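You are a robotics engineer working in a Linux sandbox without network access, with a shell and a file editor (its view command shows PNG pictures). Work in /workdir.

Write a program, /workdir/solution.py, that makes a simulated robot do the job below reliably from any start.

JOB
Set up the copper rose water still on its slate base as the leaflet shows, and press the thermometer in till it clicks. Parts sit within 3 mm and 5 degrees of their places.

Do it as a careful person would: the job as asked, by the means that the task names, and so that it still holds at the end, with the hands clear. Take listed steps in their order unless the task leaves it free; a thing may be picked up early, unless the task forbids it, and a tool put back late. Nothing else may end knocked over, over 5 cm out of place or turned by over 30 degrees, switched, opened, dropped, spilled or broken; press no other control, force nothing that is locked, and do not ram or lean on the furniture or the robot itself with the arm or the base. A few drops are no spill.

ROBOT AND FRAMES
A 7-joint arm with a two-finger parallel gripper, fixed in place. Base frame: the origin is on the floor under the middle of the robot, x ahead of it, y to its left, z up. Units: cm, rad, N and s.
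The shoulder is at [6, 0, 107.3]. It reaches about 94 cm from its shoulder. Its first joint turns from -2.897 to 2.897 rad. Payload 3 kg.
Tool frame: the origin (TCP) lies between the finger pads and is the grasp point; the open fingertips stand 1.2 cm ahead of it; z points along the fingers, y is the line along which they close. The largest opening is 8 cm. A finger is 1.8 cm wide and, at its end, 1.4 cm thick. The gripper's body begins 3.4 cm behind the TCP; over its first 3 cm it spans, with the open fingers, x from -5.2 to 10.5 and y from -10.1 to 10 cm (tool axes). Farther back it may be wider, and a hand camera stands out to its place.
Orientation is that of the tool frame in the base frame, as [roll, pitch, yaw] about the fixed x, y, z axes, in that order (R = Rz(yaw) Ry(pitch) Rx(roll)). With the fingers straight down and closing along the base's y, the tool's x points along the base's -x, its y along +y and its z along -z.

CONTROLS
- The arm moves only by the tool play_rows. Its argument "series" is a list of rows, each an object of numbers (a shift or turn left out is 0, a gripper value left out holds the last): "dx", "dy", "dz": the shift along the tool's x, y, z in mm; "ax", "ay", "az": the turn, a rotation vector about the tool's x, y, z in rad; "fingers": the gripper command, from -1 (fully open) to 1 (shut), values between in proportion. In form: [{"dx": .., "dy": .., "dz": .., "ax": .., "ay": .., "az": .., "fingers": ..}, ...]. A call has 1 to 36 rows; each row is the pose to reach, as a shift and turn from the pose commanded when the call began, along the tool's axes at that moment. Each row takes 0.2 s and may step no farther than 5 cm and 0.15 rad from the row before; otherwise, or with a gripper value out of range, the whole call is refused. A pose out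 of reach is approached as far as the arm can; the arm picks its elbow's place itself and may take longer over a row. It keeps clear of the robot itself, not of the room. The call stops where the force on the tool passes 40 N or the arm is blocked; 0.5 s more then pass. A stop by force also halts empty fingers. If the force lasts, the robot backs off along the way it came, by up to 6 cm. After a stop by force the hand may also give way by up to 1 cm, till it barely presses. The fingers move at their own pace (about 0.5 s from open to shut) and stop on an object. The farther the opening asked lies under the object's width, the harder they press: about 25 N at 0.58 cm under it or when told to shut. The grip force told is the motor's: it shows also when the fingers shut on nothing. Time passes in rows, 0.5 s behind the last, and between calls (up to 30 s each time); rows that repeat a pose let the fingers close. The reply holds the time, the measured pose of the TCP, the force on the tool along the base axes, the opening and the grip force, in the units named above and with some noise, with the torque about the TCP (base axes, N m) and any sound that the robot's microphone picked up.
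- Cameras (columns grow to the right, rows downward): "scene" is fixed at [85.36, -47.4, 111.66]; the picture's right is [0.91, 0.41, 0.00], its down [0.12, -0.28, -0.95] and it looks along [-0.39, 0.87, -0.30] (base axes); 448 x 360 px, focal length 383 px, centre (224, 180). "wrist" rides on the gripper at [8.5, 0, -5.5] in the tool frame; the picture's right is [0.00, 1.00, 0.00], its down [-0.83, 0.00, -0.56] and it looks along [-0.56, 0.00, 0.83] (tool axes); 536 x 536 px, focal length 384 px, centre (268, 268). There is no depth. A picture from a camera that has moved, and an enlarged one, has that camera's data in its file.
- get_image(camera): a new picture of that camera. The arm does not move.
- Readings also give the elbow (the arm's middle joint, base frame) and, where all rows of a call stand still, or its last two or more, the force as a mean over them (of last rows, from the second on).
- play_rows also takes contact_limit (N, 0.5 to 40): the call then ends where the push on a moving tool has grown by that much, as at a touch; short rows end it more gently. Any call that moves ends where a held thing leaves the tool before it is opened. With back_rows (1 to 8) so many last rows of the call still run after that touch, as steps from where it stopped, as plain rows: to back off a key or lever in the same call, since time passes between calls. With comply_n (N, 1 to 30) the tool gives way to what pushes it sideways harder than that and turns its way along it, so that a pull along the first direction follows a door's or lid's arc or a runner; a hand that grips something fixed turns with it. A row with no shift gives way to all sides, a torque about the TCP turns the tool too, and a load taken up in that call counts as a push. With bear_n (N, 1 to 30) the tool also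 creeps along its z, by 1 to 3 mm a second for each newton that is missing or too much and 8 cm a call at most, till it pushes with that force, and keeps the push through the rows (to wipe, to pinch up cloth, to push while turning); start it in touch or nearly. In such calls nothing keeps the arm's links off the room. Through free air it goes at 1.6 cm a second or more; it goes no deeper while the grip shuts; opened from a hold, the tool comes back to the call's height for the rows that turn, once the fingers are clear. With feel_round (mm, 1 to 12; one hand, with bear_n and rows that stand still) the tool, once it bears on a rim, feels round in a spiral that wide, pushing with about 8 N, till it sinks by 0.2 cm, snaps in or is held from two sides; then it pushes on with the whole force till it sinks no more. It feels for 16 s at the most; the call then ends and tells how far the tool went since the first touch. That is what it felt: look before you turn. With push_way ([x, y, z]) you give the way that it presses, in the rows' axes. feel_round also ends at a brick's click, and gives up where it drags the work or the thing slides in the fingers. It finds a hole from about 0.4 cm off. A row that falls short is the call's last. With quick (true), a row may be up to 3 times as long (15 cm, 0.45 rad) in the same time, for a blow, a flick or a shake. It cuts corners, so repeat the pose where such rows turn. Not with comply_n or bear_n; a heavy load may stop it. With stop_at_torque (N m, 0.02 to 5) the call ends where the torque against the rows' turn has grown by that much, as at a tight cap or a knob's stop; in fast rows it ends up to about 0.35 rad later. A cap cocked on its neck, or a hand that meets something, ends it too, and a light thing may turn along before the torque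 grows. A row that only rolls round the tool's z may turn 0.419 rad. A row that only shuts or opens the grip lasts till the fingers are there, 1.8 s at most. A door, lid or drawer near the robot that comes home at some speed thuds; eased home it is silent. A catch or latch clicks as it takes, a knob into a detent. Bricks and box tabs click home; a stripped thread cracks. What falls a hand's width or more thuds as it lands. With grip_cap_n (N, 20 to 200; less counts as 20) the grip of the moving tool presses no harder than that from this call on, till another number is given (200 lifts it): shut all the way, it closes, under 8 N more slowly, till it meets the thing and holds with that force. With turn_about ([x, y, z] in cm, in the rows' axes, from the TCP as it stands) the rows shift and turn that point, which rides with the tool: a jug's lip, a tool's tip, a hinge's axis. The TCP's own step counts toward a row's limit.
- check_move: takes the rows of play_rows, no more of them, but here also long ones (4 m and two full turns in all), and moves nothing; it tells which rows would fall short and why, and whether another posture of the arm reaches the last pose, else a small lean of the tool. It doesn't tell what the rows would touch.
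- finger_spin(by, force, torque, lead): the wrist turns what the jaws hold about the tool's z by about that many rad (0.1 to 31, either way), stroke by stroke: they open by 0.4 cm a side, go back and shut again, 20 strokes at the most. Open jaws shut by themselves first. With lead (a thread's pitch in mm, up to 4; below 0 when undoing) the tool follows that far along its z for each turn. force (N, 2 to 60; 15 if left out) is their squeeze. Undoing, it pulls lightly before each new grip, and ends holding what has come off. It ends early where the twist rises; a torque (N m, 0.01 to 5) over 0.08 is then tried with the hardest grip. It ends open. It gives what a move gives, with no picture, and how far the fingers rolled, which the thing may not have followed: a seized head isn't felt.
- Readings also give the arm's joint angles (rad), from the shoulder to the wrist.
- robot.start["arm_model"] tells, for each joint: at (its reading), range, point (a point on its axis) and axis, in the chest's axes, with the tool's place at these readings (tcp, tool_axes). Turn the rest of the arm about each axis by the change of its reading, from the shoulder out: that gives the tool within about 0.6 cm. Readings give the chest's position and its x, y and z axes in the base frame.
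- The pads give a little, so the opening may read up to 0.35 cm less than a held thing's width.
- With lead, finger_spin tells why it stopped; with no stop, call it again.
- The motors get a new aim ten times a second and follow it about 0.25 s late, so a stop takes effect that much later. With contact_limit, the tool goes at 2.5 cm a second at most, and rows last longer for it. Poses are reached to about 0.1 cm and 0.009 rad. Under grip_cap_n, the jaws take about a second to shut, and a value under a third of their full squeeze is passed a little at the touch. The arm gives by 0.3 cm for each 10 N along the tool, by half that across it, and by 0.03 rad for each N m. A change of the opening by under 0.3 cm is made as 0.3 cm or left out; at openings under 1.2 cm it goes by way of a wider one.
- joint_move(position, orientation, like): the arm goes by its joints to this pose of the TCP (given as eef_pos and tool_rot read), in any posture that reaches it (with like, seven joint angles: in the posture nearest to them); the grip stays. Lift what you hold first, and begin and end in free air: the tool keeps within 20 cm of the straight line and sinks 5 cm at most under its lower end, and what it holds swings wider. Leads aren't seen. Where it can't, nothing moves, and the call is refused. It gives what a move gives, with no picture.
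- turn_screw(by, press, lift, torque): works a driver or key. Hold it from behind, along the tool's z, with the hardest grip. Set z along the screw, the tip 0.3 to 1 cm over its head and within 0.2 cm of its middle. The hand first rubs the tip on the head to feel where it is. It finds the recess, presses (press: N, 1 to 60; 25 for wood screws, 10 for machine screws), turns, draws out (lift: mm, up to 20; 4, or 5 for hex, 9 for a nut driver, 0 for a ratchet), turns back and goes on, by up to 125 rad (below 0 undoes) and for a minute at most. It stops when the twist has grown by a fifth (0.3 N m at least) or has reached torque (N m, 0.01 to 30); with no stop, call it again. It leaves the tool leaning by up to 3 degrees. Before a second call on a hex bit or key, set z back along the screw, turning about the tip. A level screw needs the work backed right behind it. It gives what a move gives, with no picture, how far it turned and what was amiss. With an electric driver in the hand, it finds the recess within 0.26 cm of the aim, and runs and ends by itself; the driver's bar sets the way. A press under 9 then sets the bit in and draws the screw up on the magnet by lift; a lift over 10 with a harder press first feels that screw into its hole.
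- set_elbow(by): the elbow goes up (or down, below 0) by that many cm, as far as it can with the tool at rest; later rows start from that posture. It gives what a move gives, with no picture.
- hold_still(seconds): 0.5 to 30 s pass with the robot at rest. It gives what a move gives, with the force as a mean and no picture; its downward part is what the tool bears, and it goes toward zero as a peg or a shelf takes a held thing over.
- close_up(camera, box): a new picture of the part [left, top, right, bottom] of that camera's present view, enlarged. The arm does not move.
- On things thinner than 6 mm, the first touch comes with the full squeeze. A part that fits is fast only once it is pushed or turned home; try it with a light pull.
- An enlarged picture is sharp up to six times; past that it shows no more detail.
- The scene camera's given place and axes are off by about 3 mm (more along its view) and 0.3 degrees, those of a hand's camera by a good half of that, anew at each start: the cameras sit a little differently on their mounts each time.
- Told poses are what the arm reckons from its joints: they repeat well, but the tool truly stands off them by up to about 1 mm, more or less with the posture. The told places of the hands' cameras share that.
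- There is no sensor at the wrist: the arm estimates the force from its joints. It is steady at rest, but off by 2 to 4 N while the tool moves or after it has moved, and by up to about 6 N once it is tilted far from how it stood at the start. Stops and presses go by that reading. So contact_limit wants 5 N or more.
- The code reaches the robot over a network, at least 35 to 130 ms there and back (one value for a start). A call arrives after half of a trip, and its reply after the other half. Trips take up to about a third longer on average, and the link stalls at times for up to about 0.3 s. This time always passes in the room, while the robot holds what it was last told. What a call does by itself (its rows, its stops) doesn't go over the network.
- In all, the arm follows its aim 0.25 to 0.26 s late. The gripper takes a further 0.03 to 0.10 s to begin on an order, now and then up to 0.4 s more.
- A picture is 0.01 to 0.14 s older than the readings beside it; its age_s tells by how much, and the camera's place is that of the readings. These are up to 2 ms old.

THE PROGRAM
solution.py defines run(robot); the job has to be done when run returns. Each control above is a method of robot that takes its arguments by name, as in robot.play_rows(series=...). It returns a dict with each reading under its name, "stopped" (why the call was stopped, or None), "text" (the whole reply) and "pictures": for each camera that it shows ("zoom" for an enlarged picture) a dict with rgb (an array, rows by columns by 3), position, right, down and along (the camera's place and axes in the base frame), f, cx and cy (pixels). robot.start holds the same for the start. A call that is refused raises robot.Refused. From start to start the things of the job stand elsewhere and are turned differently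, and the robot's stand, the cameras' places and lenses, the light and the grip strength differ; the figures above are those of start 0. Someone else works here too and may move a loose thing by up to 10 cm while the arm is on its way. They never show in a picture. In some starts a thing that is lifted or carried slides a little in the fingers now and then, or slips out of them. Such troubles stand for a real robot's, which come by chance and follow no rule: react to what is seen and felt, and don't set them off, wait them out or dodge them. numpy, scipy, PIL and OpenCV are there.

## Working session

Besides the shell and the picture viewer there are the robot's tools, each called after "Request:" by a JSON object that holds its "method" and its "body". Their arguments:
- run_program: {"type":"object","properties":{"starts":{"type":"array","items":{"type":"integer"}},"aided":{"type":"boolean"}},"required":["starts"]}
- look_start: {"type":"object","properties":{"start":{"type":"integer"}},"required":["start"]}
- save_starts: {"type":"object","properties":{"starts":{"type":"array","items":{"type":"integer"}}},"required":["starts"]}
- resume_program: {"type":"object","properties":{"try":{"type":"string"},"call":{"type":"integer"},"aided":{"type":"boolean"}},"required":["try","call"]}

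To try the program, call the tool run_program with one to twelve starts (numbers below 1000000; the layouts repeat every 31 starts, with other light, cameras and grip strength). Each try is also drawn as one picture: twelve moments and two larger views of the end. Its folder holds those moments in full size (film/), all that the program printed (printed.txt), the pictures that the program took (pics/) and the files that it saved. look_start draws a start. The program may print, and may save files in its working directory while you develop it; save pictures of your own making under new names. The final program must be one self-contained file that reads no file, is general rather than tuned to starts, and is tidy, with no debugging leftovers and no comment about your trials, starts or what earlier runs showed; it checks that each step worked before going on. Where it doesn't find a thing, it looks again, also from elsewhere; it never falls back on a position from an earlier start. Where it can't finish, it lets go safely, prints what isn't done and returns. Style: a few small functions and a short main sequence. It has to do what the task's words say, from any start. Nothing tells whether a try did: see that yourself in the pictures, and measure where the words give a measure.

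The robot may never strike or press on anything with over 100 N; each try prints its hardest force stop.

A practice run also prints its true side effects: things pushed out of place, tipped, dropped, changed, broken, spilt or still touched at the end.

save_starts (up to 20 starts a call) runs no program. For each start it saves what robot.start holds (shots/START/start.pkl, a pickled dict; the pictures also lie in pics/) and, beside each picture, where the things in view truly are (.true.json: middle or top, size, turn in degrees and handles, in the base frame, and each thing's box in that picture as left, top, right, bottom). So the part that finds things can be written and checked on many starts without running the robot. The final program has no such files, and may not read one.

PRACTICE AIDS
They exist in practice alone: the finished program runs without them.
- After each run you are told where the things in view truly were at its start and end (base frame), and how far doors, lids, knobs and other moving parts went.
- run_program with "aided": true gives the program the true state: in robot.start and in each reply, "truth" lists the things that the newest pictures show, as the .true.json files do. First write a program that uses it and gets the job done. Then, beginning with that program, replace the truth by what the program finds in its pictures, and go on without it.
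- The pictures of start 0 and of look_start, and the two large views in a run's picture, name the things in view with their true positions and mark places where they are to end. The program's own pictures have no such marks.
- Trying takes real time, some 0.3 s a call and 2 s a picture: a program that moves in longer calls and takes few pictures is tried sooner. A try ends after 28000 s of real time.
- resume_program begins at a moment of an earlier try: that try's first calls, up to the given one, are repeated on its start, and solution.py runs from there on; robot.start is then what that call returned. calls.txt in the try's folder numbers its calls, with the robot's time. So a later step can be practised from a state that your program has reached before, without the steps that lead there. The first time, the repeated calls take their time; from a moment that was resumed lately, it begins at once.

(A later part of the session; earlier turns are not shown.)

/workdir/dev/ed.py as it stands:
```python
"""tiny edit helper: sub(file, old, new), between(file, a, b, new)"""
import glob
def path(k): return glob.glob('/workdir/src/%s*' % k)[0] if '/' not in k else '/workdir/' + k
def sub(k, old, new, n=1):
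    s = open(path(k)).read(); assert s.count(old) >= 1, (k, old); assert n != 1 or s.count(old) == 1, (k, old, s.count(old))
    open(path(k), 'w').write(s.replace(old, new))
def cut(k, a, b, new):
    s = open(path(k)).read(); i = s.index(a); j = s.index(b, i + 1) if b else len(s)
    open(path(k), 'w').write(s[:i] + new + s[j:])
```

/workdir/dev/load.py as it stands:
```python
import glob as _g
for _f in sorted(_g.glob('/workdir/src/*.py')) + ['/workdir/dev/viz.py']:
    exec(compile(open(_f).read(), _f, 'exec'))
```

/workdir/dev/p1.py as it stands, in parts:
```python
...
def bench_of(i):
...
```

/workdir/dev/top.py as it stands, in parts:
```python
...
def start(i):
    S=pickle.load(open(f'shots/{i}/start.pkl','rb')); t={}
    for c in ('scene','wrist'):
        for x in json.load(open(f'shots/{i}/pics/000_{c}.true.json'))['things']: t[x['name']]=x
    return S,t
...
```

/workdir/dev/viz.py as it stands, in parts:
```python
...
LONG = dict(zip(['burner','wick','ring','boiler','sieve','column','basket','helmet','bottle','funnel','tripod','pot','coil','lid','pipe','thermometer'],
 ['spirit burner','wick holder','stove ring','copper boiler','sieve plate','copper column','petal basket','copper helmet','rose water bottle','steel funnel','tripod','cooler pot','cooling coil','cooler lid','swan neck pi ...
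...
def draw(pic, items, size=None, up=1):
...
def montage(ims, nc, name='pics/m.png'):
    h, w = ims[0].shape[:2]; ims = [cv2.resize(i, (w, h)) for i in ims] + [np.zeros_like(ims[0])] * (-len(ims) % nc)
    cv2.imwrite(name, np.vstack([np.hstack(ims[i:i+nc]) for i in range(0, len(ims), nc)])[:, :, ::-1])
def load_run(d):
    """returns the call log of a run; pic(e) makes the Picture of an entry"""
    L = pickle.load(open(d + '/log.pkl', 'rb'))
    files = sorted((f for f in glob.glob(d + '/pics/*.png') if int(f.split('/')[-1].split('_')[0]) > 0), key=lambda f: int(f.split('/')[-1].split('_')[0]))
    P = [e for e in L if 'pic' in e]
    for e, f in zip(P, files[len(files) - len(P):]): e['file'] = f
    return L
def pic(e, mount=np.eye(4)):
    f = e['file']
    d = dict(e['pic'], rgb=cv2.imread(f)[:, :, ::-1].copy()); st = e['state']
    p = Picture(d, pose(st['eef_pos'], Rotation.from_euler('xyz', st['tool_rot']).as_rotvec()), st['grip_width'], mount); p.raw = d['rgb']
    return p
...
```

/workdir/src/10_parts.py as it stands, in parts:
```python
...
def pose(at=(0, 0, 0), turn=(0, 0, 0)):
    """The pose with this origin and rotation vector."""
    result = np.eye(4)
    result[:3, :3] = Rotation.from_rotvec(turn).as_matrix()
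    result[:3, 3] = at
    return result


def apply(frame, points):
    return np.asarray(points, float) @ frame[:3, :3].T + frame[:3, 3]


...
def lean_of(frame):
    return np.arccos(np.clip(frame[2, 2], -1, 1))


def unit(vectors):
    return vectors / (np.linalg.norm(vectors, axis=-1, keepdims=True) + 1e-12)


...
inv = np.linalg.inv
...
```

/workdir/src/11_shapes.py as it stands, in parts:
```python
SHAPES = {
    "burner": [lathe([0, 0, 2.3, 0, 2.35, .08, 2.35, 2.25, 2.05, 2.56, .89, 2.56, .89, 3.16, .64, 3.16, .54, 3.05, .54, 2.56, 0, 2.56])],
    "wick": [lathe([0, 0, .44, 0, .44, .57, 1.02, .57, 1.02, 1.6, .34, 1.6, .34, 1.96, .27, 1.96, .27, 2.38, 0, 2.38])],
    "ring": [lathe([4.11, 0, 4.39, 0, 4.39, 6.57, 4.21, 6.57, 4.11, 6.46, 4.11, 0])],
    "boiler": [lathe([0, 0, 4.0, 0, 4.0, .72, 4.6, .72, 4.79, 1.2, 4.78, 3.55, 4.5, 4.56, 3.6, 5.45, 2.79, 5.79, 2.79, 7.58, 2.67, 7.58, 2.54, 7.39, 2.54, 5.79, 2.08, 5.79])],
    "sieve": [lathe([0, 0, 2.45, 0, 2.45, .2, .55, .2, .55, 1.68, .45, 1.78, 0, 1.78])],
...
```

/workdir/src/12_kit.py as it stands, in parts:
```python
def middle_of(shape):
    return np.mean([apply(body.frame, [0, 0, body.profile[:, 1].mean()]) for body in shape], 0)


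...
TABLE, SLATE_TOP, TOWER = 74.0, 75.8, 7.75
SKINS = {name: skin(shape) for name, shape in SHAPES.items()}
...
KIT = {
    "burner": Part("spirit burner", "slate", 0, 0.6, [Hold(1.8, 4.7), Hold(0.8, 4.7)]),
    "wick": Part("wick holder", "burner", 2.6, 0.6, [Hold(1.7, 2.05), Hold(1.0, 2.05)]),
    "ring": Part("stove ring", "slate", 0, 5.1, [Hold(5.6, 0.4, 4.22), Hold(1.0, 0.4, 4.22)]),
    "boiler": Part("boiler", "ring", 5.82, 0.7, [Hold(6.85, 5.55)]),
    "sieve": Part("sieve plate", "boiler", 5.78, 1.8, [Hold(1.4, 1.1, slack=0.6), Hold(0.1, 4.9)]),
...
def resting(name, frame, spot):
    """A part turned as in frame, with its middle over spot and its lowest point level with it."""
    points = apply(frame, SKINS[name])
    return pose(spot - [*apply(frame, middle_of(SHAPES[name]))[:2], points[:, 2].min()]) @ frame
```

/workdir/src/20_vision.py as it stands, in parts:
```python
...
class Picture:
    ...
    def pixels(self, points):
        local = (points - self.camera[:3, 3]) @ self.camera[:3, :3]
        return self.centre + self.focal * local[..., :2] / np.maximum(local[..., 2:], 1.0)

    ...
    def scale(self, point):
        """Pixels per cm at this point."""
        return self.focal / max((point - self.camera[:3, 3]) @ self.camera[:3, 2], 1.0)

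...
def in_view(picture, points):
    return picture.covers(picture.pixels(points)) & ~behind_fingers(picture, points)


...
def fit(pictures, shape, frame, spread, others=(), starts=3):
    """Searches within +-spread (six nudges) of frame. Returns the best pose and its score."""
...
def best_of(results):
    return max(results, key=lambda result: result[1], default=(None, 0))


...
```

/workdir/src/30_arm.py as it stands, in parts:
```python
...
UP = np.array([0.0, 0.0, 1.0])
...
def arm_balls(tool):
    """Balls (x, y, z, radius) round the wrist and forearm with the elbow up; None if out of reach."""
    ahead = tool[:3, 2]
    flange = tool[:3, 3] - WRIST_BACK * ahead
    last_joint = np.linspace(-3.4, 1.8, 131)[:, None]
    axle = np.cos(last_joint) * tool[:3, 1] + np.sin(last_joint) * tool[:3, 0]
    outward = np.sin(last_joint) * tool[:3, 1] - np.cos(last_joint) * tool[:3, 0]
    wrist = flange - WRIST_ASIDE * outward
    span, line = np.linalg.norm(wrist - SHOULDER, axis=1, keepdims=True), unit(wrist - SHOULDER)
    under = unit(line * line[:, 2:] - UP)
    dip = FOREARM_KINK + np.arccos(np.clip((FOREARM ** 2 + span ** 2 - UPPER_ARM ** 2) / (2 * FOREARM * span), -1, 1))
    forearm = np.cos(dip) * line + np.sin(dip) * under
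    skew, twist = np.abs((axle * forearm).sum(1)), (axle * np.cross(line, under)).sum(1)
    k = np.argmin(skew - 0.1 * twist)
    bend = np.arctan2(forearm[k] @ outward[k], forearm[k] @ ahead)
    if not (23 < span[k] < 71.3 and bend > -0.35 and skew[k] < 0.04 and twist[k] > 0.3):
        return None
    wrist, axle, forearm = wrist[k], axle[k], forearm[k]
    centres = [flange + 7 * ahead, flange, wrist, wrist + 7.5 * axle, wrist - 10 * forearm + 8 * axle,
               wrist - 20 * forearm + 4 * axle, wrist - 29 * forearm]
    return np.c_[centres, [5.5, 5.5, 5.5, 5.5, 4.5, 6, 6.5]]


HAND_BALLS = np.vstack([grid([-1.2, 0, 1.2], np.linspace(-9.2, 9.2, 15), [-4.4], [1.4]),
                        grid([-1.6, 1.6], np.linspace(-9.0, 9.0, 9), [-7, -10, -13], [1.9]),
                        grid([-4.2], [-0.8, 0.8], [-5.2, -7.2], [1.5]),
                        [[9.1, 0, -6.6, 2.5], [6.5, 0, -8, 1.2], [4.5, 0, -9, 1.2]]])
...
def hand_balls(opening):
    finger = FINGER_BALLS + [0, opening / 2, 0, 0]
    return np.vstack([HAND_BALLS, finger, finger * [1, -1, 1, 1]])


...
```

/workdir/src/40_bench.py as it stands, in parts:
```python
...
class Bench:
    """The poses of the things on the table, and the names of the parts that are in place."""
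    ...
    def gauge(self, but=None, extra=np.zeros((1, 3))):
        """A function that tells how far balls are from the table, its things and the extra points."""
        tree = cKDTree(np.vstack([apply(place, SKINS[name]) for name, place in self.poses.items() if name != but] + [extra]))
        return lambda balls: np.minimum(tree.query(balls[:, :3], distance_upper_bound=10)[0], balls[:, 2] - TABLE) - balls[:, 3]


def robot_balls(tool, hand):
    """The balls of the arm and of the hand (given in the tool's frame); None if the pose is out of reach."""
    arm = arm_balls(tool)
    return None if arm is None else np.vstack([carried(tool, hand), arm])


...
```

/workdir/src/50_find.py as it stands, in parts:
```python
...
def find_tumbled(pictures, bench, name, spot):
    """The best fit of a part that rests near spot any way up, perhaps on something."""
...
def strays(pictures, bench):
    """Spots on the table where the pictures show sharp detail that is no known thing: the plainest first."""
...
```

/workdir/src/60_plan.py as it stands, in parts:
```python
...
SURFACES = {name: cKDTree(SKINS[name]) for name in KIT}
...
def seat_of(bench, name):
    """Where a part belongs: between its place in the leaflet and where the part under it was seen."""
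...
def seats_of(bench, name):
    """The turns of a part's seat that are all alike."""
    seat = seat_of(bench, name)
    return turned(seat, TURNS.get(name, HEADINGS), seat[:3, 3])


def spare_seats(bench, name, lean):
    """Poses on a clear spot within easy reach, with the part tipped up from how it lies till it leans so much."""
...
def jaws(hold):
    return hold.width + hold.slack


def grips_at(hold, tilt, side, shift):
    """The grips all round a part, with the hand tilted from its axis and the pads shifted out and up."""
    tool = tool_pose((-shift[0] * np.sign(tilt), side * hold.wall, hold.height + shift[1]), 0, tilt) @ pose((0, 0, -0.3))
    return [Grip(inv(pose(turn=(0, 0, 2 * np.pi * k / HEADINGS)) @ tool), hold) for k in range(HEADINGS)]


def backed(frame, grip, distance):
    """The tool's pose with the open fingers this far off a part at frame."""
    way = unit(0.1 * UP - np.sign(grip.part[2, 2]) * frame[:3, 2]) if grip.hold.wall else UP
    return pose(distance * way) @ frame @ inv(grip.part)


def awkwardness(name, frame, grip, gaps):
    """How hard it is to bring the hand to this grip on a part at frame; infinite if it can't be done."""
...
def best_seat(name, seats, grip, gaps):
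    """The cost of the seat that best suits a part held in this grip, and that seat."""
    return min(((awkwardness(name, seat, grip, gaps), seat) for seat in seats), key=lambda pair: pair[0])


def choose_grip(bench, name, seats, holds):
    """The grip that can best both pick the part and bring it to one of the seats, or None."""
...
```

```bash
cd /workdir && cat dev/top.py | head -30; cat dev/viz.py; cat > /tmp/q1.py <<'E'
exec(open('/workdir/dev/p1.py').read().split("if __name__=='__main__':\n  for")[0])
def why(name, frame, grip, gaps):
    tool, hand = frame @ inv(grip.part), hand_balls(jaws(grip.hold))
    if tool[2, 2] > -0.35: return 'flat'
    for distance in (0, 1.5, 3.5, 6, 9):
        balls = robot_balls(backed(frame, grip, distance), hand)
        if balls is None: return 'reach%g'%distance
        room = gaps(balls) / np.minimum(1.5 * balls[:, 3], 3)
        own = SURFACES[name].query(apply(inv(frame), balls[:, :3]), distance_upper_bound=3)[0] - balls[:, 3]
        if room.min()<.1:
            k=room.argmin(); return 'room%g %s %s'%(distance,'hand' if k<len(HAND_BALLS) else 'finger' if k<len(hand) else 'arm', 'table' if balls[k,2]-TABLE-balls[k,3]<=gaps(balls)[k]+1e-6 else '')
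        if own.min()<.1:
            k=own.argmin(); return 'own%g %s'%(distance,'hand' if k<len(HAND_BALLS) else 'finger' if k<len(hand) else 'arm')
    return 'OK'
from collections import Counter
for i,n in ((16,'sieve'),(26,'coil'),(29,'funnel')):
    b=bench_of(i)
    for m in KIT:
        if m==n: break
        b.poses[m]=seat_of(b,m)
    gaps=b.gauge(n); print(i,n,b.poses[n].round(2), apply(inv(b.poses['slate']),b.poses[n][:3,3]))
    for hold in KIT[n].holds:
      for tilt in range(-170,171,10):
        c=Counter(why(n,b.poses[n],g,gaps) for sh in ((0,0),(0,.35),(.45,0),(.45,.35)) for g in grips_at(hold,np.radians(tilt),0,sh))
        s=Counter(best_seat(n,seats_of(b,n),grips_at(hold,np.radians(tilt),0,sh)[0],gaps)[0]<np.inf for sh in ((0,0),(0,.35),(.45,0),(.45,.35)))
        if set(c)!={'flat'}: print(hold.height,tilt,dict(c),'seat',s[True])
E
python3 /tmp/q1.py
```

```text
exec(open('/workdir/dev/load.py').read())
def start(i):
    S=pickle.load(open(f'shots/{i}/start.pkl','rb')); t={}
    for c in ('scene','wrist'):
        for x in json.load(open(f'shots/{i}/pics/000_{c}.true.json'))['things']: t[x['name']]=x
    return S,t
if __name__=='__main__':
    ims=[]
    for i in range(0,31):
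        S,t=start(i); T=true_pose(t['swan neck pipe']); T[2,3]=74
        c=apply(T,[0,10.5,0]); P=np.array([x['centre'] for x in t.values()]); b=np.degrees([bearing(p) for p in P])
        print(i,'slate r %.0f bearing %.0f yaw %.0f parts bearing %.0f..%.0f'%(np.hypot(*(c-SHOULDER)[:2]),np.degrees(bearing(c)),np.degrees(yaw_of(T)),b.min(),b.max()),'eef',S['eef_pos'],'cam',apply(inv(T),S['pictures']['scene']['position']).round(), S['pictures']['scene']['rgb'].shape, round(S['pictures']['scene']['f']))
        ims.append(S['pictures']['scene']['rgb'])
    montage(ims[:16],4); print('ok')
import pickle, time, glob, json
np.set_printoptions(precision=3, suppress=True, linewidth=200)
LONG = dict(zip(['burner','wick','ring','boiler','sieve','column','basket','helmet','bottle','funnel','tripod','pot','coil','lid','pipe','thermometer'],
 ['spirit burner','wick holder','stove ring','copper boiler','sieve plate','copper column','petal basket','copper helmet','rose water bottle','steel funnel','tripod','cooler pot','cooling coil','cooler lid','swan neck pipe','dial thermometer']))
def true_pose(x):
    c = np.array([*x['centre'][:2], x['foot_top_z'][0]]); a = np.radians(x['yaw'])
    F = pose(c, (0, 0, a))
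    if x['name'] == 'tripod': F = F @ pose((0, -0.47, 0))
    return F
CAMF = np.eye(4); CAMF[:3] = np.column_stack([[0,1,0],[-0.8266,0,-0.5628],[-0.5628,0,0.8266],[8.5,0,-5.5]])
def mkpic(d, opening=8.0, mount=np.eye(4), far=False):
    p = Picture(d, np.eye(4), opening, mount); p.tool = p.told @ inv(CAMF) if not far else pose((0,0,-500)); p.raw = d['rgb']; return p
def draw(pic, items, size=None, up=1):
    im = np.ascontiguousarray(getattr(pic, 'raw', pic.rgb.astype(np.uint8))).copy()
    if up != 1: im = cv2.resize(im, None, fx=up, fy=up, interpolation=cv2.INTER_CUBIC)
    for it in items:
        shape, F = it[:2]; col = it[2] if len(it) > 2 else (0, 255, 255)
        P, N = outline(pic, shape, F, it[3] if len(it) > 3 else ())
        for u in (pic.pixels(apply(F, P)) + .5) * up - .5:
            cv2.circle(im, (int(u[0]*16), int(u[1]*16)), 16, col, -1, cv2.LINE_AA, 4)
    return im if size is None else cv2.resize(im, size, interpolation=cv2.INTER_AREA)
def montage(ims, nc, name='pics/m.png'):
    h, w = ims[0].shape[:2]; ims = [cv2.resize(i, (w, h)) for i in ims] + [np.zeros_like(ims[0])] * (-len(ims) % nc)
    cv2.imwrite(name, np.vstack([np.hstack(ims[i:i+nc]) for i in range(0, len(ims), nc)])[:, :, ::-1])
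def load_run(d):
    """returns the call log of a run; pic(e) makes the Picture of an entry"""
    L = pickle.load(open(d + '/log.pkl', 'rb'))
    files = sorted((f for f in glob.glob(d + '/pics/*.png') if int(f.split('/')[-1].split('_')[0]) > 0), key=lambda f: int(f.split('/')[-1].split('_')[0]))
    P = [e for e in L if 'pic' in e]
    for e, f in zip(P, files[len(files) - len(P):]): e['file'] = f
    return L
def pic(e, mount=np.eye(4)):
    f = e['file']
    d = dict(e['pic'], rgb=cv2.imread(f)[:, :, ::-1].copy()); st = e['state']
    p = Picture(d, pose(st['eef_pos'], Rotation.from_euler('xyz', st['tool_rot']).as_rotvec()), st['grip_width'], mount); p.raw = d['rgb']
    return p
def truth_of(e): 
    t = {x['name']: x for x in e['truth']}
    return {n: true_pose(t[l]) for n, l in LONG.items() if l in t}
16 sieve [[ 1.   -0.03  0.   29.9 ]
 [ 0.03  1.    0.    0.7 ]
 [ 0.    0.    1.   74.  ]
 [ 0.    0.    0.    1.  ]] [-11.97 -21.87  -1.8 ]
1.4 -60 {'room0 arm ': 16, 'room0 hand ': 34, 'reach0': 44, 'room0 hand table': 2} seat 0
1.4 -50 {'room0 hand ': 48, 'reach0': 44, 'room0 arm ': 4} seat 0
1.4 -40 {'room0 hand ': 48, 'reach0': 48} seat 1
1.4 -30 {'room0 hand ': 44, 'reach0': 52} seat 2
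1.4 -20 {'room0 hand ': 26, 'reach0': 58, 'reach3.5': 10, 'reach6': 2} seat 2
1.4 -10 {'reach0': 82, 'reach1.5': 14} seat 2
1.4 0 {'reach0': 96} seat 4
1.4 10 {'reach0': 82, 'reach1.5': 11, 'room0 hand ': 3} seat 2
1.4 20 {'reach0': 60, 'room0 hand ': 30, 'own0 finger': 2, 'reach3.5': 4} seat 1
1.4 30 {'reach0': 52, 'room0 hand ': 44} seat 2
1.4 40 {'reach0': 48, 'room0 hand ': 20, 'room0 hand table': 28} seat 1
1.4 50 {'reach0': 44, 'room0 hand table': 52} seat 0
1.4 60 {'reach0': 44, 'room0 hand table': 51, 'room0 arm ': 1} seat 0
0.1 -60 {'room0 finger table': 46, 'reach0': 44, 'room0 arm ': 6} seat 0
0.1 -50 {'room0 finger table': 52, 'reach0': 44} seat 0
0.1 -40 {'room0 finger table': 44, 'reach0': 52} seat 0
0.1 -30 {'room0 finger table': 44, 'reach0': 52} seat 0
0.1 -20 {'room0 finger table': 36, 'reach0': 60} seat 0
0.1 -10 {'reach0': 88, 'room0 finger table': 8} seat 0
0.1 0 {'reach0': 96} seat 0
0.1 10 {'reach0': 88, 'room0 finger table': 8} seat 0
0.1 20 {'reach0': 60, 'room0 finger table': 36} seat 0
0.1 30 {'reach0': 52, 'room0 finger table': 44} seat 0
0.1 40 {'reach0': 52, 'room0 finger table': 44} seat 0
0.1 50 {'reach0': 44, 'room0 finger table': 26, 'room0 hand table': 26} seat 0
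0.1 60 {'reach0': 44, 'room0 hand table': 52} seat 0
26 coil [[-0.   -0.68 -0.74 46.  ]
 [ 0.   -0.74  0.68  3.16]
 [-1.    0.    0.   76.64]
 [ 0.    0.    0.    1.  ]] [ 24.011 -22.03    0.84 ]
10.2 -150 {'flat': 68, 'room0 hand table': 20, 'own0 hand': 8} seat 0
10.2 -140 {'flat': 68, 'room0 hand table': 16, 'own0 hand': 12} seat 0
10.2 -130 {'flat': 60, 'reach0': 8, 'room0 hand table': 16, 'own0 hand': 12} seat 0
10.2 -120 {'flat': 60, 'reach0': 12, 'own0 hand': 12, 'room0 hand table': 12} seat 0
10.2 -110 {'flat': 60, 'reach0': 16, 'own0 hand': 4, 'room0 hand table': 10, 'OK': 6} seat 0
10.2 -100 {'flat': 60, 'reach0': 16, 'OK': 10, 'own1.5 finger': 2, 'room0 hand table': 8} seat 0
10.2 -90 {'flat': 60, 'reach0': 16, 'OK': 8, 'room0 hand ': 4, 'room0 hand table': 8} seat 0
10.2 -80 {'flat': 60, 'reach0': 20, 'OK': 4, 'room0 hand ': 4, 'room0 hand table': 8} seat 0
10.2 -70 {'flat': 60, 'reach0': 24, 'room0 hand ': 4, 'room0 hand table': 8} seat 0
10.2 -60 {'flat': 60, 'reach0': 28, 'room0 hand table': 8} seat 4
10.2 -50 {'flat': 60, 'reach0': 32, 'room0 hand table': 4} seat 4
10.2 -40 {'flat': 68, 'reach0': 28} seat 4
10.2 -30 {'flat': 68, 'reach0': 28} seat 4
10.2 30 {'reach0': 24, 'room0 hand table': 4, 'flat': 68} seat 4
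10.2 40 {'reach0': 20, 'room0 hand table': 6, 'flat': 68, 'room0 hand ': 2} seat 4
10.2 50 {'reach0': 24, 'room0 hand ': 4, 'room0 hand table': 8, 'flat': 60} seat 4
10.2 60 {'reach0': 24, 'room0 hand ': 4, 'room0 hand table': 8, 'flat': 60} seat 4
10.2 70 {'reach0': 20, 'room0 hand ': 6, 'room0 hand table': 8, 'flat': 60, 'OK': 2} seat 0
10.2 80 {'reach0': 20, 'OK': 4, 'room0 hand ': 4, 'room0 hand table': 8, 'flat': 60} seat 0
10.2 90 {'OK': 8, 'room0 hand ': 4, 'room0 hand table': 8, 'flat': 60, 'reach0': 16} seat 0
10.2 100 {'OK': 10, 'own1.5 finger': 2, 'room0 hand table': 8, 'flat': 60, 'reach0': 16} seat 0
10.2 110 {'OK': 14, 'room0 hand table': 10, 'flat': 60, 'reach0': 12} seat 0
10.2 120 {'own0 hand': 12, 'room0 hand table': 12, 'flat': 60, 'reach0': 12} seat 0
10.2 130 {'room0 hand table': 24, 'flat': 60, 'reach0': 12} seat 0
10.2 140 {'room0 hand table': 20, 'flat': 68, 'reach0': 8} seat 0
10.2 150 {'room0 hand table': 20, 'flat': 68, 'reach0': 8} seat 0
5.3 -150 {'flat': 68, 'room0 finger table': 4, 'room0 hand table': 14, 'own0 hand': 6, 'room0 hand ': 4} seat 0
5.3 -140 {'flat': 68, 'room0 finger table': 12, 'OK': 6, 'own0 hand': 6, 'room0 hand table': 4} seat 0
5.3 -130 {'flat': 60, 'room0 finger table': 24, 'OK': 9, 'own0 hand': 3} seat 0
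5.3 -120 {'flat': 60, 'reach0': 8, 'room0 finger table': 16, 'OK': 12} seat 0
5.3 -110 {'flat': 60, 'reach0': 12, 'OK': 12, 'room0 finger table': 12} seat 0
5.3 -100 {'flat': 60, 'reach0': 16, 'OK': 8, 'room0 finger table': 12} seat 0
5.3 -90 {'flat': 60, 'reach0': 12, 'reach3.5': 4, 'OK': 8, 'room0 finger table': 12} seat 0
5.3 -80 {'flat': 60, 'reach0': 20, 'OK': 4, 'room0 finger table': 12} seat 0
5.3 -70 {'flat': 60, 'reach0': 24, 'room0 finger table': 12} seat 0
5.3 -60 {'flat': 60, 'reach0': 28, 'room0 finger table': 8} seat 0
5.3 -50 {'flat': 60, 'reach0': 32, 'room0 finger table': 4} seat 0
5.3 -40 {'flat': 68, 'reach0': 28} seat 0
5.3 -30 {'flat': 68, 'reach0': 28} seat 0
5.3 30 {'reach0': 28, 'flat': 68} seat 0
5.3 40 {'reach0': 24, 'room0 finger table': 4, 'flat': 68} seat 0
5.3 50 {'reach0': 24, 'room0 finger table': 12, 'flat': 60} seat 0
5.3 60 {'reach0': 24, 'room0 finger table': 12, 'flat': 60} seat 0
5.3 70 {'reach0': 20, 'OK': 4, 'room0 finger table': 12, 'flat': 60} seat 0
5.3 80 {'reach0': 20, 'OK': 4, 'room0 finger table': 12, 'flat': 60} seat 0
5.3 90 {'OK': 8, 'room0 finger table': 12, 'flat': 60, 'reach0': 12, 'reach3.5': 4} seat 0
5.3 100 {'OK': 8, 'room0 finger table': 12, 'flat': 60, 'reach0': 16} seat 0
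5.3 110 {'OK': 12, 'room0 finger table': 12, 'flat': 60, 'reach0': 12} seat 0
5.3 120 {'OK': 12, 'room0 finger table': 12, 'flat': 60, 'reach0': 12} seat 0
5.3 130 {'room0 hand table': 12, 'room0 finger table': 12, 'flat': 60, 'reach0': 12} seat 0
5.3 140 {'room0 hand table': 14, 'room0 finger table': 6, 'flat': 68, 'reach0': 8} seat 0
5.3 150 {'room0 hand table': 18, 'room0 finger table': 2, 'flat': 68, 'reach0': 8} seat 0
29 funnel [[ 0.26 -0.84  0.47 43.74]
 [ 0.41  0.54  0.74 -2.6 ]
 [-0.87  0.    0.48 74.38]
 [ 0.    0.    0.    1.  ]] [  1.331 -23.034  -1.423]
3.6 -130 {'flat': 92, 'reach0': 4} seat 0
3.6 -120 {'flat': 76, 'reach0': 16, 'room0 hand table': 4} seat 0
3.6 -110 {'flat': 68, 'reach0': 20, 'room0 finger table': 4, 'room0 hand table': 3, 'room0 finger ': 1} seat 0
3.6 -100 {'flat': 68, 'reach0': 20, 'room0 finger table': 6, 'room0 hand ': 2} seat 0
3.6 -90 {'flat': 60, 'reach0': 20, 'room0 finger ': 5, 'room0 finger table': 10, 'room0 hand ': 1} seat 0
3.6 -80 {'flat': 60, 'reach0': 20, 'room0 finger ': 5, 'room0 finger table': 10, 'room0 hand ': 1} seat 0
3.6 -70 {'flat': 52, 'reach0': 20, 'room0 finger ': 9, 'room0 finger table': 14, 'room0 hand ': 1} seat 0
3.6 -60 {'flat': 52, 'reach0': 24, 'room0 finger ': 6, 'room0 finger table': 13, 'room0 hand ': 1} seat 4
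3.6 -50 {'flat': 52, 'reach0': 24, 'room0 finger ': 4, 'room0 finger table': 13, 'room0 hand ': 3} seat 4
3.6 -40 {'flat': 44, 'reach0': 27, 'room0 finger table': 21, 'room0 finger ': 4} seat 4
3.6 -30 {'flat': 44, 'room0 finger table': 31, 'room0 finger ': 4, 'reach0': 16, 'room0 hand ': 1} seat 4
3.6 -20 {'flat': 36, 'room0 finger table': 39, 'room0 finger ': 2, 'room0 hand ': 7, 'reach0': 12} seat 4
3.6 -10 {'flat': 20, 'room0 finger table': 52, 'room0 hand table': 11, 'reach0': 12, 'room0 hand ': 1} seat 4
3.6 0 {'room0 hand ': 12, 'room0 finger table': 52, 'room0 hand table': 16, 'reach0': 16} seat 4
3.6 10 {'room0 hand ': 15, 'room0 finger table': 51, 'flat': 20, 'reach0': 8, 'room0 finger ': 1, 'room0 hand table': 1} seat 4
3.6 20 {'room0 hand ': 13, 'room0 finger table': 45, 'flat': 36, 'room0 finger ': 2} seat 4
3.6 30 {'room0 hand ': 8, 'room0 finger ': 6, 'room0 finger table': 38, 'flat': 44} seat 4
3.6 40 {'room0 hand ': 6, 'room0 finger table': 22, 'flat': 44, 'reach0': 16, 'room0 finger ': 8} seat 4
3.6 50 {'room0 finger ': 9, 'room0 hand ': 6, 'room0 finger table': 13, 'flat': 52, 'reach0': 16} seat 4
3.6 60 {'room0 finger ': 10, 'room0 finger table': 13, 'flat': 52, 'reach0': 20, 'room0 hand ': 1} seat 4
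3.6 70 {'room0 finger ': 9, 'room0 finger table': 14, 'flat': 52, 'reach0': 20, 'room0 hand ': 1} seat 0
3.6 80 {'reach0': 20, 'room0 finger ': 5, 'room0 finger table': 10, 'flat': 60, 'room0 hand ': 1} seat 0
3.6 90 {'reach0': 20, 'room0 finger ': 5, 'room0 finger table': 10, 'flat': 60, 'room0 hand ': 1} seat 0
3.6 100 {'reach0': 20, 'room0 finger table': 6, 'flat': 68, 'room0 hand ': 2} seat 0
3.6 110 {'reach0': 20, 'room0 finger table': 3, 'flat': 68, 'room0 hand table': 5} seat 0
3.6 120 {'reach0': 16, 'room0 hand table': 4, 'flat': 76} seat 0
3.6 130 {'reach0': 4, 'flat': 92} seat 0
3.0 -130 {'flat': 92, 'reach0': 4} seat 0
3.0 -120 {'flat': 76, 'reach0': 16, 'room0 finger table': 2, 'room0 hand table': 2} seat 0
3.0 -110 {'flat': 68, 'reach0': 20, 'room0 finger table': 8} seat 0
3.0 -100 {'flat': 68, 'reach0': 20, 'room0 finger table': 8} seat 0
3.0 -90 {'flat': 60, 'reach0': 20, 'room0 hand ': 1, 'room0 finger table': 12, 'room0 finger ': 3} seat 0
3.0 -80 {'flat': 60, 'reach0': 20, 'room0 finger ': 4, 'room0 finger table': 12} seat 0
3.0 -70 {'flat': 52, 'reach0': 20, 'room0 finger ': 8, 'room0 finger table': 15, 'room0 hand ': 1} seat 0
3.0 -60 {'flat': 52, 'reach0': 20, 'room0 finger ': 9, 'room0 finger table': 15} seat 4
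3.0 -50 {'flat': 52, 'reach0': 24, 'room0 finger ': 4, 'room0 finger table': 15, 'room0 hand ': 1} seat 4
3.0 -40 {'flat': 44, 'reach0': 28, 'room0 finger table': 20, 'room0 finger ': 4} seat 4
3.0 -30 {'flat': 44, 'room0 finger table': 32, 'room0 finger ': 4, 'reach0': 16} seat 4
3.0 -20 {'flat': 36, 'room0 finger table': 40, 'room0 hand ': 7, 'reach0': 12, 'room0 finger ': 1} seat 4
3.0 -10 {'flat': 20, 'room0 finger table': 56, 'room0 hand table': 8, 'reach0': 12} seat 4
3.0 0 {'room0 hand ': 12, 'room0 finger table': 58, 'room0 hand table': 10, 'reach0': 16} seat 4
3.0 10 {'room0 hand ': 12, 'room0 finger table': 56, 'flat': 20, 'reach0': 8} seat 4
3.0 20 {'room0 hand ': 11, 'room0 finger table': 48, 'flat': 36, 'room0 finger ': 1} seat 4
3.0 30 {'room0 hand ': 6, 'room0 finger ': 6, 'room0 finger table': 40, 'flat': 44} seat 4
3.0 40 {'room0 hand ': 5, 'room0 finger table': 24, 'flat': 44, 'reach0': 16, 'room0 finger ': 7} seat 4
3.0 50 {'room0 finger ': 8, 'room0 hand ': 5, 'room0 finger table': 15, 'flat': 52, 'reach0': 16} seat 4
3.0 60 {'room0 finger ': 12, 'room0 finger table': 15, 'flat': 52, 'reach0': 17} seat 4
3.0 70 {'room0 finger ': 8, 'room0 finger table': 15, 'flat': 52, 'reach0': 20, 'room0 hand ': 1} seat 0
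3.0 80 {'reach0': 20, 'room0 finger ': 4, 'room0 finger table': 12, 'flat': 60} seat 0
3.0 90 {'reach0': 20, 'room0 hand ': 1, 'room0 finger table': 12, 'flat': 60, 'room0 finger ': 3} seat 0
3.0 100 {'reach0': 20, 'room0 finger table': 8, 'flat': 68} seat 0
3.0 110 {'reach0': 20, 'room0 finger table': 6, 'flat': 68, 'room0 hand table': 2} seat 0
3.0 120 {'reach0': 16, 'room0 hand table': 4, 'flat': 76} seat 0
3.0 130 {'reach0': 4, 'flat': 92} seat 0
```

```bash
cd /workdir && cat dev/f1.py; python3 - <<'E'
import pickle
S=pickle.load(open('shots/16/start.pkl','rb')); m=S['arm_model']
print(m if len(str(m))<2500 else str(m)[:2500])
E
head -c 1500 dev/s1.py
```

```text
exec(open('/workdir/dev/load.py').read())
def strays(pictures, bench):
    """Spots on the table where the pictures show sharp detail that is no known thing: the plainest first."""
    slate, xs, ys = bench.poses["slate"], np.arange(-63.5, 63.5, 0.25), np.arange(-23.3, 40, 0.25)
    spots = apply(slate, grid(xs, ys, [TABLE - SLATE_TOP]))
    known = np.vstack([apply(place, SKINS[name]) for name, place in bench.poses.items()])
    known = known[np.any(np.abs(apply(inv(slate), known) + [0, 0, 1]) > [13.4, 5.7, 1.05], 1)]
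    sums = np.zeros((len(ys), len(xs), 2))
    for picture in pictures:
        free, pixels = np.ones(picture.rgb.shape[:2], np.float32), picture.pixels(known)
        free[tuple(pixels[picture.covers(pixels, 0)].astype(int).T[::-1])] = 0
        free = cv2.erode(free, np.ones((int(1.4 * picture.focal / (picture.camera[2, 3] - TABLE)) | 1,) * 2))
        smooth = cv2.GaussianBlur(picture.rgb, (0, 0), 1.5)
        sharp = np.linalg.norm(picture.rgb - smooth, axis=2) > A + Bc * smooth.mean(2)
        picture.dbg = np.dstack([sharp * free, free * .3, free * 0])
        seen = np.all([in_view(picture, spots + shift) for shift in ([0, 0, 0], [0, 0, 2])], 0).reshape(len(ys), -1, 1)
        sums += seen * sample(np.dstack([sharp * free, free]), picture.pixels(spots).reshape(len(ys), -1, 2))
    sums = cv2.GaussianBlur(sums, (0, 0), 5).reshape(-1, 2)
    merit, peaks = sums[:, 0] / (sums[:, 1] + 0.5), []
    while len(peaks) < 5 and merit.max() > 0.01:
        peaks.append((spots[merit.argmax()], merit.max()))
        merit[np.linalg.norm(spots - peaks[-1][0], axis=1) < 5] = 0
    return peaks
import sys; A, Bc = map(float, sys.argv[1:3])
ims = []
for r, name in (('015_start8', 'thermometer'), ('014_start4', 'basket'), ('010_start26', 'coil'), ('010_start29', 'funnel'), ('009_start5', 'funnel'), ('010_start25', 'sieve'), ('009_start16', 'wick')):
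    L = load_run('runs/' + r); b = Bench(); t0 = time.time()
    if r[:3] in ('009', '010'):
        cal = pickle.load(open('dev/cal.pkl', 'rb')); k = [k for k in cal if r in k or k in r][0]; mount = cal[k][1]
        b.poses = pickle.load(open('runs/%s/poses.pkl' % r, 'rb')); P = [pic(e, mount) for e in L if e['tag'] == 'survey' and 'pic' in e]
    else:
        S = [e for e in L if 'poses' in e][-1]; b.poses = dict(S['poses']); P = [pic(e, S['mount']) for e in L if e['name'] == 'get_image' and e['n'] > S['n']]
    b.poses.pop(name, None)
    true = [x for e in L if e['truth'] for x in e['truth'] if x['name'] == LONG[name]][-1]['centre']
    spots = apply(b.poses['slate'], grid(np.arange(-62, 62), np.arange(-22.5, 36), [-0.3]))
    pk = strays(P, b)
    print(r, name, len(P), ['%.3f d%.1f (%.0f,%.0f)' % (m, np.hypot(*(s - true)[:2]), *apply(inv(b.poses['slate']), s)[:2]) for s, m in pk], '%.1fs' % (time.time() - t0))
    p = min(P, key=lambda p: np.linalg.norm(p.pixels(np.array(true, float)) - 268))
    ims += [(p.dbg * 255).astype(np.uint8)]
montage(ims, 4)
{'at': [0.50911, -0.30578, 0.02461, 2.49233, 0.00803, 0.95504, 0.52866], 'range': [[-2.86234, 2.86234], [-1.72788, 1.72788], [-2.86234, 2.86234], [0.10472, 3.03687], [-2.86234, 2.86234], [-0.57596, 3.12414], [-3.64774, 2.07694]], 'point': [[6.0, 0.0, 0.0], [6.0, 0.0, 0.0], [-2.31, -4.64, 30.13], [4.46, -0.63, 32.62], [35.63, 17.61, 17.18], [35.63, 17.61, 17.18], [43.24, 22.04, 6.48]], 'axis': [[0.0, 0.0, 1.0], [-0.4874, 0.8732, 0.0], [-0.2629, -0.1468, 0.9536], [-0.5078, 0.8615, -0.0074], [0.7055, 0.4108, -0.5775], [-0.5038, 0.8638, -0.0008], [0.0005, -0.0007, -1.0]], 'slides': [False, False, False, False, False, False, False], 'tcp': [43.24, 22.03, -3.52], 'tool_axes': [[-1.0, 0.0008, -0.0005], [0.0008, 1.0, -0.0007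], [0.0005, -0.0007, -1.0]]}
exec(open('/workdir/dev/load.py').read())
import glob
RUNS=sorted(glob.glob('runs/009*')+glob.glob('runs/010*'))
def all_truth(L):
    t={}
    for e in L:
        if e.get('truth'): t.update(truth_of(e))
    return t
if __name__=='__main__':
  out={}
  for r in RUNS:
    L=load_run(r); E=[e for e in L if 'pic' in e]; tr=all_truth(L); S0=tr['pipe']@pose((.27,10.47,1.2))
    for e in E[:2]:
        t=time.time(); p=pic(e); c=p.camera[:3,3]; b=bearing(c)
        rings=[lathe(l.profile) for l in SLATE[:2]]
        spots=[pose(apply(pose((6,0,75.8),(0,0,b)),q)) for q in grid(np.arange(34,83,12),np.arange(-24,25,12),[0])]
        F,s=search([p],rings,spots,6)[0]
        G,s2=search([p],SLATE,[F@pose(turn=(0,0,a))@pose((7.75,0,0)) for a in np.arange(0,6.28,.04)],0.2,3)[0]
        print(r,'rings %.2f slate %.2f'%(s,s2),(inv(S0)@G)[:3,3],round(yaw_of(inv(S0)@G),3),'%.1fs'%(time.time()-t))
    P=[pic(e) for e in E if e['tag']=='slate']; t=time.time()
    S,m=calibrate(P,SLATE,S0@pose((.3,-.3,0),(0,0,.02)))
    print('   cal',(inv(S0)@S)[:3,3],round(yaw_of(inv(S0)@S),4),m[:3,3],turn_of(m),'%.1fs'%(time.time()-t),[np.round((inv(S)@refine([p],SLATE,S,np.array([.2,.2,0,0,0,0]))[0])[:2,3],2).tolist() for p in P], refine(P,SLATE,S,np.zeros(6))[1])
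    out[r]=(S,m)
  pickle.dump(out,open('dev/cal.pkl','wb'))
```

```bash
cd /workdir && cat > dev/f2.py <<'E'
"""find_tumbled on the survey pictures of the starts with lying parts"""
exec(open('/workdir/dev/load.py').read())
ims=[]; out={}
for r, name in (('010_start26', 'coil'), ('010_start29', 'funnel'), ('009_start5', 'funnel')):
    L = load_run('runs/' + r); b = Bench(); t0 = time.time()
    cal = pickle.load(open('dev/cal.pkl', 'rb')); k = [k for k in cal if r in k or k in r][0]; mount = cal[k][1]
    b.poses = pickle.load(open('runs/%s/poses.pkl' % r, 'rb')); P = [pic(e, mount) for e in L if e['tag'] == 'survey' and 'pic' in e]
    b.poses.pop(name, None)
    x = [x for e in L if e['truth'] for x in e['truth'] if x['name'] == LONG[name]][-1]
    sp = strays(P, b); print(r, x['centre'], x['tilt'], [s.round(1) for s in sp])
    Q = [p for p in P if in_view(p, sp[0][None])[0]]
    F, s = find_tumbled(Q, b, name, sp[0]); S=SKINS[name]
    print(len(Q), s, apply(F,(S.min(0)+S.max(0))/2*[0,0,1]), np.degrees(lean_of(F)), F[:3,2], apply(F,S)[:,2].min(), '%.0fs'%(time.time()-t0))
    b.poses[name]=F; out[int(r.split('start')[1])]=b.poses
    for p in Q[:3]:
        im=draw(p,[(SHAPES[name],F)],up=4); u=(p.pixels(apply(F,middle_of(SHAPES[name])))*4).astype(int); im=np.pad(im,((250,250),(250,250),(0,0))); ims.append(im[u[1]:u[1]+500,u[0]:u[0]+500])
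pickle.dump(out,open('dev/lying.pkl','wb'))
montage(ims,3)
E
python3 dev/f2.py
```

```text
010_start26 [41.8, 7.0, 76.4] 90 [array([41.4,  5.9, 74. ]), array([41.3, 10. , 74. ]), array([45.3,  7. , 74. ]), array([44.5,  2.9, 74. ])]
2 0.22364265288686777 [42.38   8.322 80.253] 160.84565743955469 [ 0.32  -0.071 -0.945] 74.61579365704013 34s
010_start29 [44.7, -1.1, 75.3] 61 [array([46. , -0.7, 74. ]), array([58.5, -0.5, 74. ])]
2 0.5325024663060168 [44.669 -1.109 75.242] 60.780563591047134 [-0.87  -0.067  0.488] 73.85375589161843 10s
009_start5 [50.8, 28.6, 75.3] 61 [array([51.6, 28.3, 74. ]), array([48.9, 31.3, 74. ]), array([53.2, 32. , 74. ]), array([42. , 40.7, 74. ])]
3 0.5073736305829056 [50.811 28.572 75.31 ] 61.10565309353076 [ 0.593 -0.644  0.483] 73.93036174227545 11sTraceback (most recent call last):
  File "/workdir/dev/f2.py", line 18, in <module>
    montage(ims,3)
    ~~~~~~~^^^^^^^
  File "/workdir/dev/viz.py", line 23, in montage
    h, w = ims[0].shape[:2]; ims = [cv2.resize(i, (w, h)) for i in ims] + [np.zeros_like(ims[0])] * (-len(ims) % nc)
                                    ~~~~~~~~~~^^^^^^^^^^^
cv2.error: OpenCV(4.12.0) /io/opencv/modules/imgproc/src/resize.cpp:4208: error: (-215:Assertion failed) !ssize.empty() in function 'resize'
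```

```bash
cd /workdir && cat > /tmp/q2.py <<'E'
exec(open('/workdir/dev/load.py').read())
ims=[]
for r in ('008_start26','010_start26','008_start23'):
    L = load_run('runs/'+r)
    x = [x for e in L if e['truth'] for x in e['truth'] if x['name'] == LONG['coil']][-1]; print(x)
    for e in L:
        if 'pic' in e and (e['tag']=='coil' or r[:3]=='010'):
            p=pic(e); u=p.pixels(np.array(x['centre'],float))
            if not in_view(p,np.array([x['centre']],float))[0]: continue
            w=int(8*p.scale(np.array(x['centre']))); u=u.astype(int); im=np.pad(p.raw,((w,w),(w,w),(0,0)))[u[1]:u[1]+2*w,u[0]:u[0]+2*w]
            ims.append(cv2.resize(im,(450,450),interpolation=cv2.INTER_CUBIC)); print(r,e['n'],e['name'],w)
montage(ims[:12],4)
E
python3 /tmp/q2.py
```

```text
{'name': 'cooling coil', 'centre': [41.8, 7.0, 76.4], 'size': [5.3, 5.3, 11.4], 'yaw': 25.0, 'tilt': 90, 'foot_top_z': [73.0, 79.9]}
008_start26 129 close_up 352
008_start26 132 close_up 292
{'name': 'cooling coil', 'centre': [41.8, 7.0, 76.4], 'size': [5.3, 5.3, 11.4], 'yaw': 25.0, 'tilt': 90, 'foot_top_z': [73.0, 79.9]}
010_start26 2 get_image 79
010_start26 18 get_image 79
{'name': 'cooling coil', 'centre': [17.9, 36.3, 79.7], 'size': [5.3, 5.3, 11.4], 'yaw': -172.0, 'tilt': 0, 'foot_top_z': [74.0, 85.4]}
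008_start23 126 close_up 342
008_start23 129 close_up 292
```

View /workdir/pics/m.png

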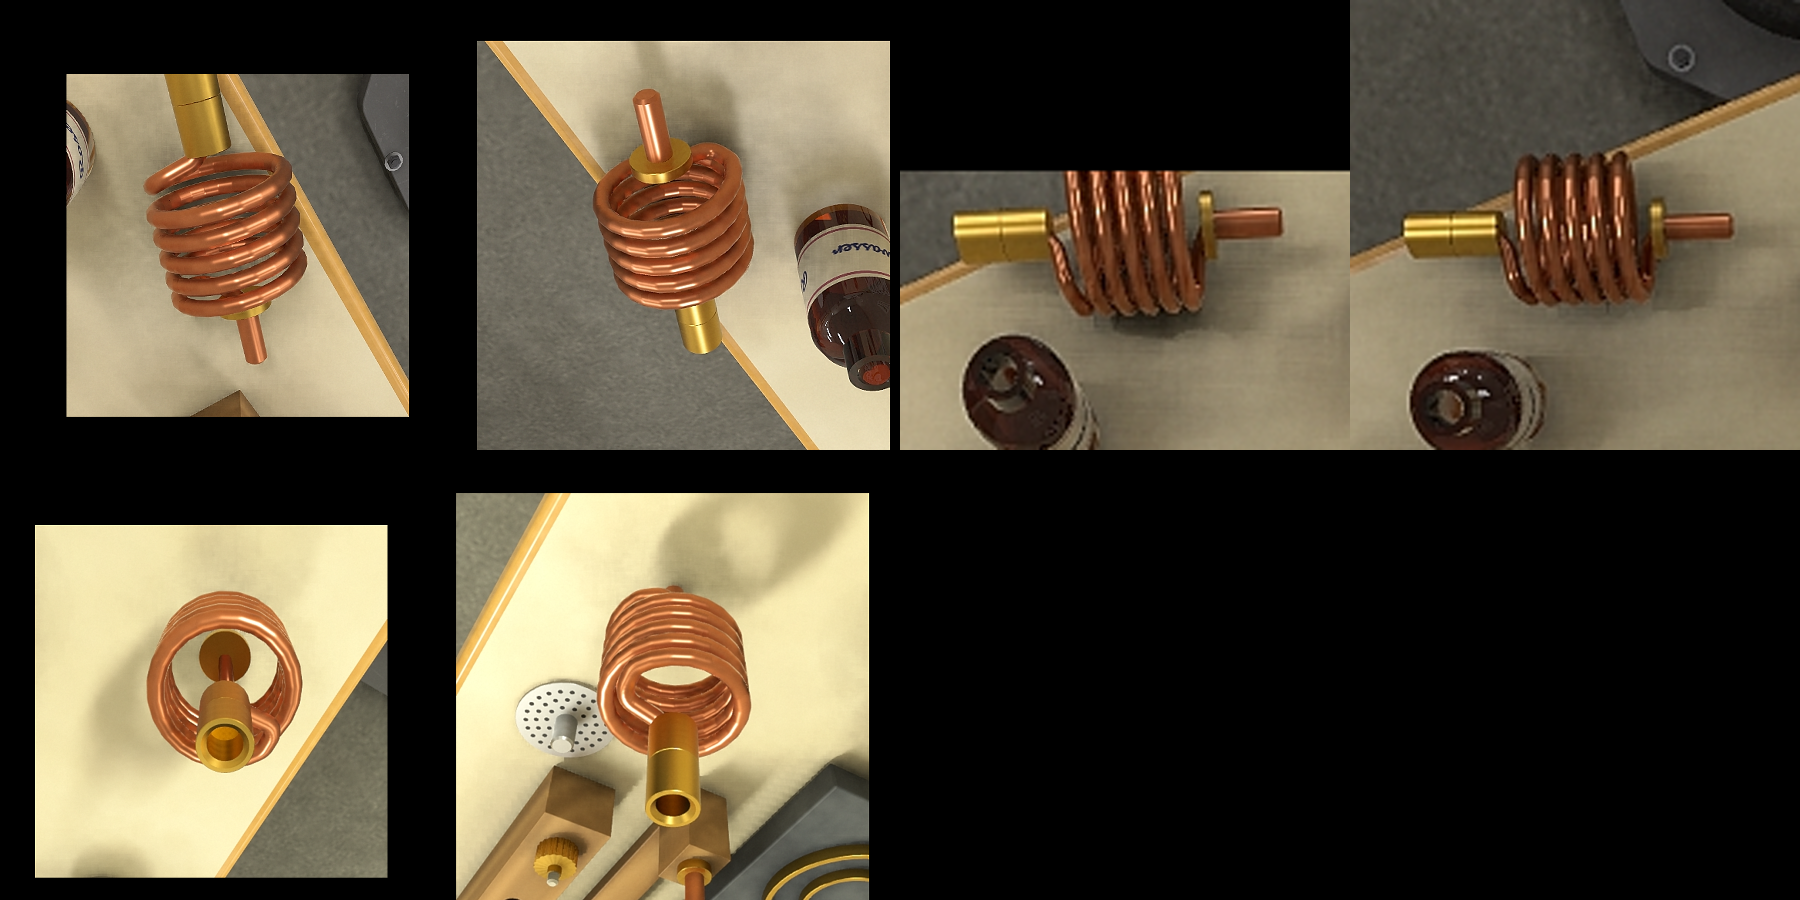

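```bash
cd /workdir && python3 - <<'E'
import sys; sys.path.insert(0,'dev')
from ed import *
sub('30','23 < span[k] < 71.3','22 < span[k] < 71.3')
E
cat > /tmp/q3.py <<'E'
exec(open('/tmp/q1.py').read().split("for i,n in")[0])
out=pickle.load(open('dev/lying.pkl','rb'))
L = load_run('runs/008_start26'); P=[pic(e) for e in L if 'pic' in e and e['tag']=='coil']
best=best_of(fit(P,SHAPES['coil'],pose((41.8,7,76.4),(0,0,a))@pose(turn=(0,np.pi/2,0))@pose((0,0,-5.7)),[.5,.5,.5,.1,.1,0]) for a in np.arange(0,6.28,.2))
F=best[0]; print(best[1],apply(F,[0,0,5.7]),F[:3,2]); out[26]['coil']=F
L = load_run('runs/010_start26'); cal = pickle.load(open('dev/cal.pkl', 'rb')); mount=cal['runs/010_start26'][1]
Q=[pic(e,mount) for e in L if 'pic' in e and e['n'] in (2,18)]
print([fit([q],SHAPES['coil'],F,[.3,.3,.3,.03,.03,0])[1] for q in Q])
pickle.dump(out,open('dev/lying.pkl','wb'))
montage([draw(p,[(SHAPES['coil'],F)]) for p in P],2)
def plan(b,n):
    for k in range(4):
        t=time.time(); g=choose_grip(b,n,seats_of(b,n),KIT[n].holds[:1]); gaps=b.gauge(n)
        if g is not None:
            print('  direct tilt %.0f'%np.degrees(np.pi-lean_of(g.part)),'pick %.1f seat %.1f'%(awkwardness(n,b.poses[n],g,gaps),best_seat(n,seats_of(b,n),g,gaps)[0]),'%.0fs'%(time.time()-t)); return
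        points = SKINS[n]; tipping = np.arctan2(np.ptp(points[points[:, 2] < 0.1, 1]) / 2, points[:, 2].mean())
        for lean in (0, *np.arange(0.35, tipping - 0.2, 0.35), np.pi / 2):
            seats = spare_seats(b, n, lean)
            if g := choose_grip(b, n, seats, KIT[n].holds):
                c,s=best_seat(n,seats,g,gaps)
                print('  aside lean %.2f tilt %.0f hold %.1f pick %.1f seat %.1f'%(lean,np.degrees(np.pi-lean_of(g.part)),g.hold.height,awkwardness(n,b.poses[n],g,gaps),c),s[:3,3],s[:3,2],'%.0fs'%(time.time()-t))
                if n=='funnel' and lean>1: s=resting(n,pose(turn=unit(np.cross(s[:3,2],UP))*(lean-1.065))@s,np.r_[s[:2,3],74])
                b.poses[n]=s; break
        else: print('  NONE'); return
for i,n in ((16,'sieve'),(26,'coil'),(29,'funnel'),(5,'funnel')):
    b=bench_of(i)
    if i in out: b.poses[n]=out[i][n]
    for m in KIT:
        if m==n: break
        b.poses[m]=seat_of(b,m)
    print(i,n); plan(b,n)
E
python3 /tmp/q3.py
```

```text
0.4312222609155507 [41.897  6.785 76.353] [ 0.431 -0.902 -0.004]
[np.float64(0.3734704689180434), np.float64(0.32942683951242957)]
16 sieve
  direct tilt 20 pick 4.2 seat 2.4 1s
26 coil
  direct tilt 40 pick 3.5 seat 0.7 0s
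29 funnel
  direct tilt 50 pick 0.1 seat 1.2 0s
5 funnel
  direct tilt 60 pick 3.2 seat 1.8 1s
```

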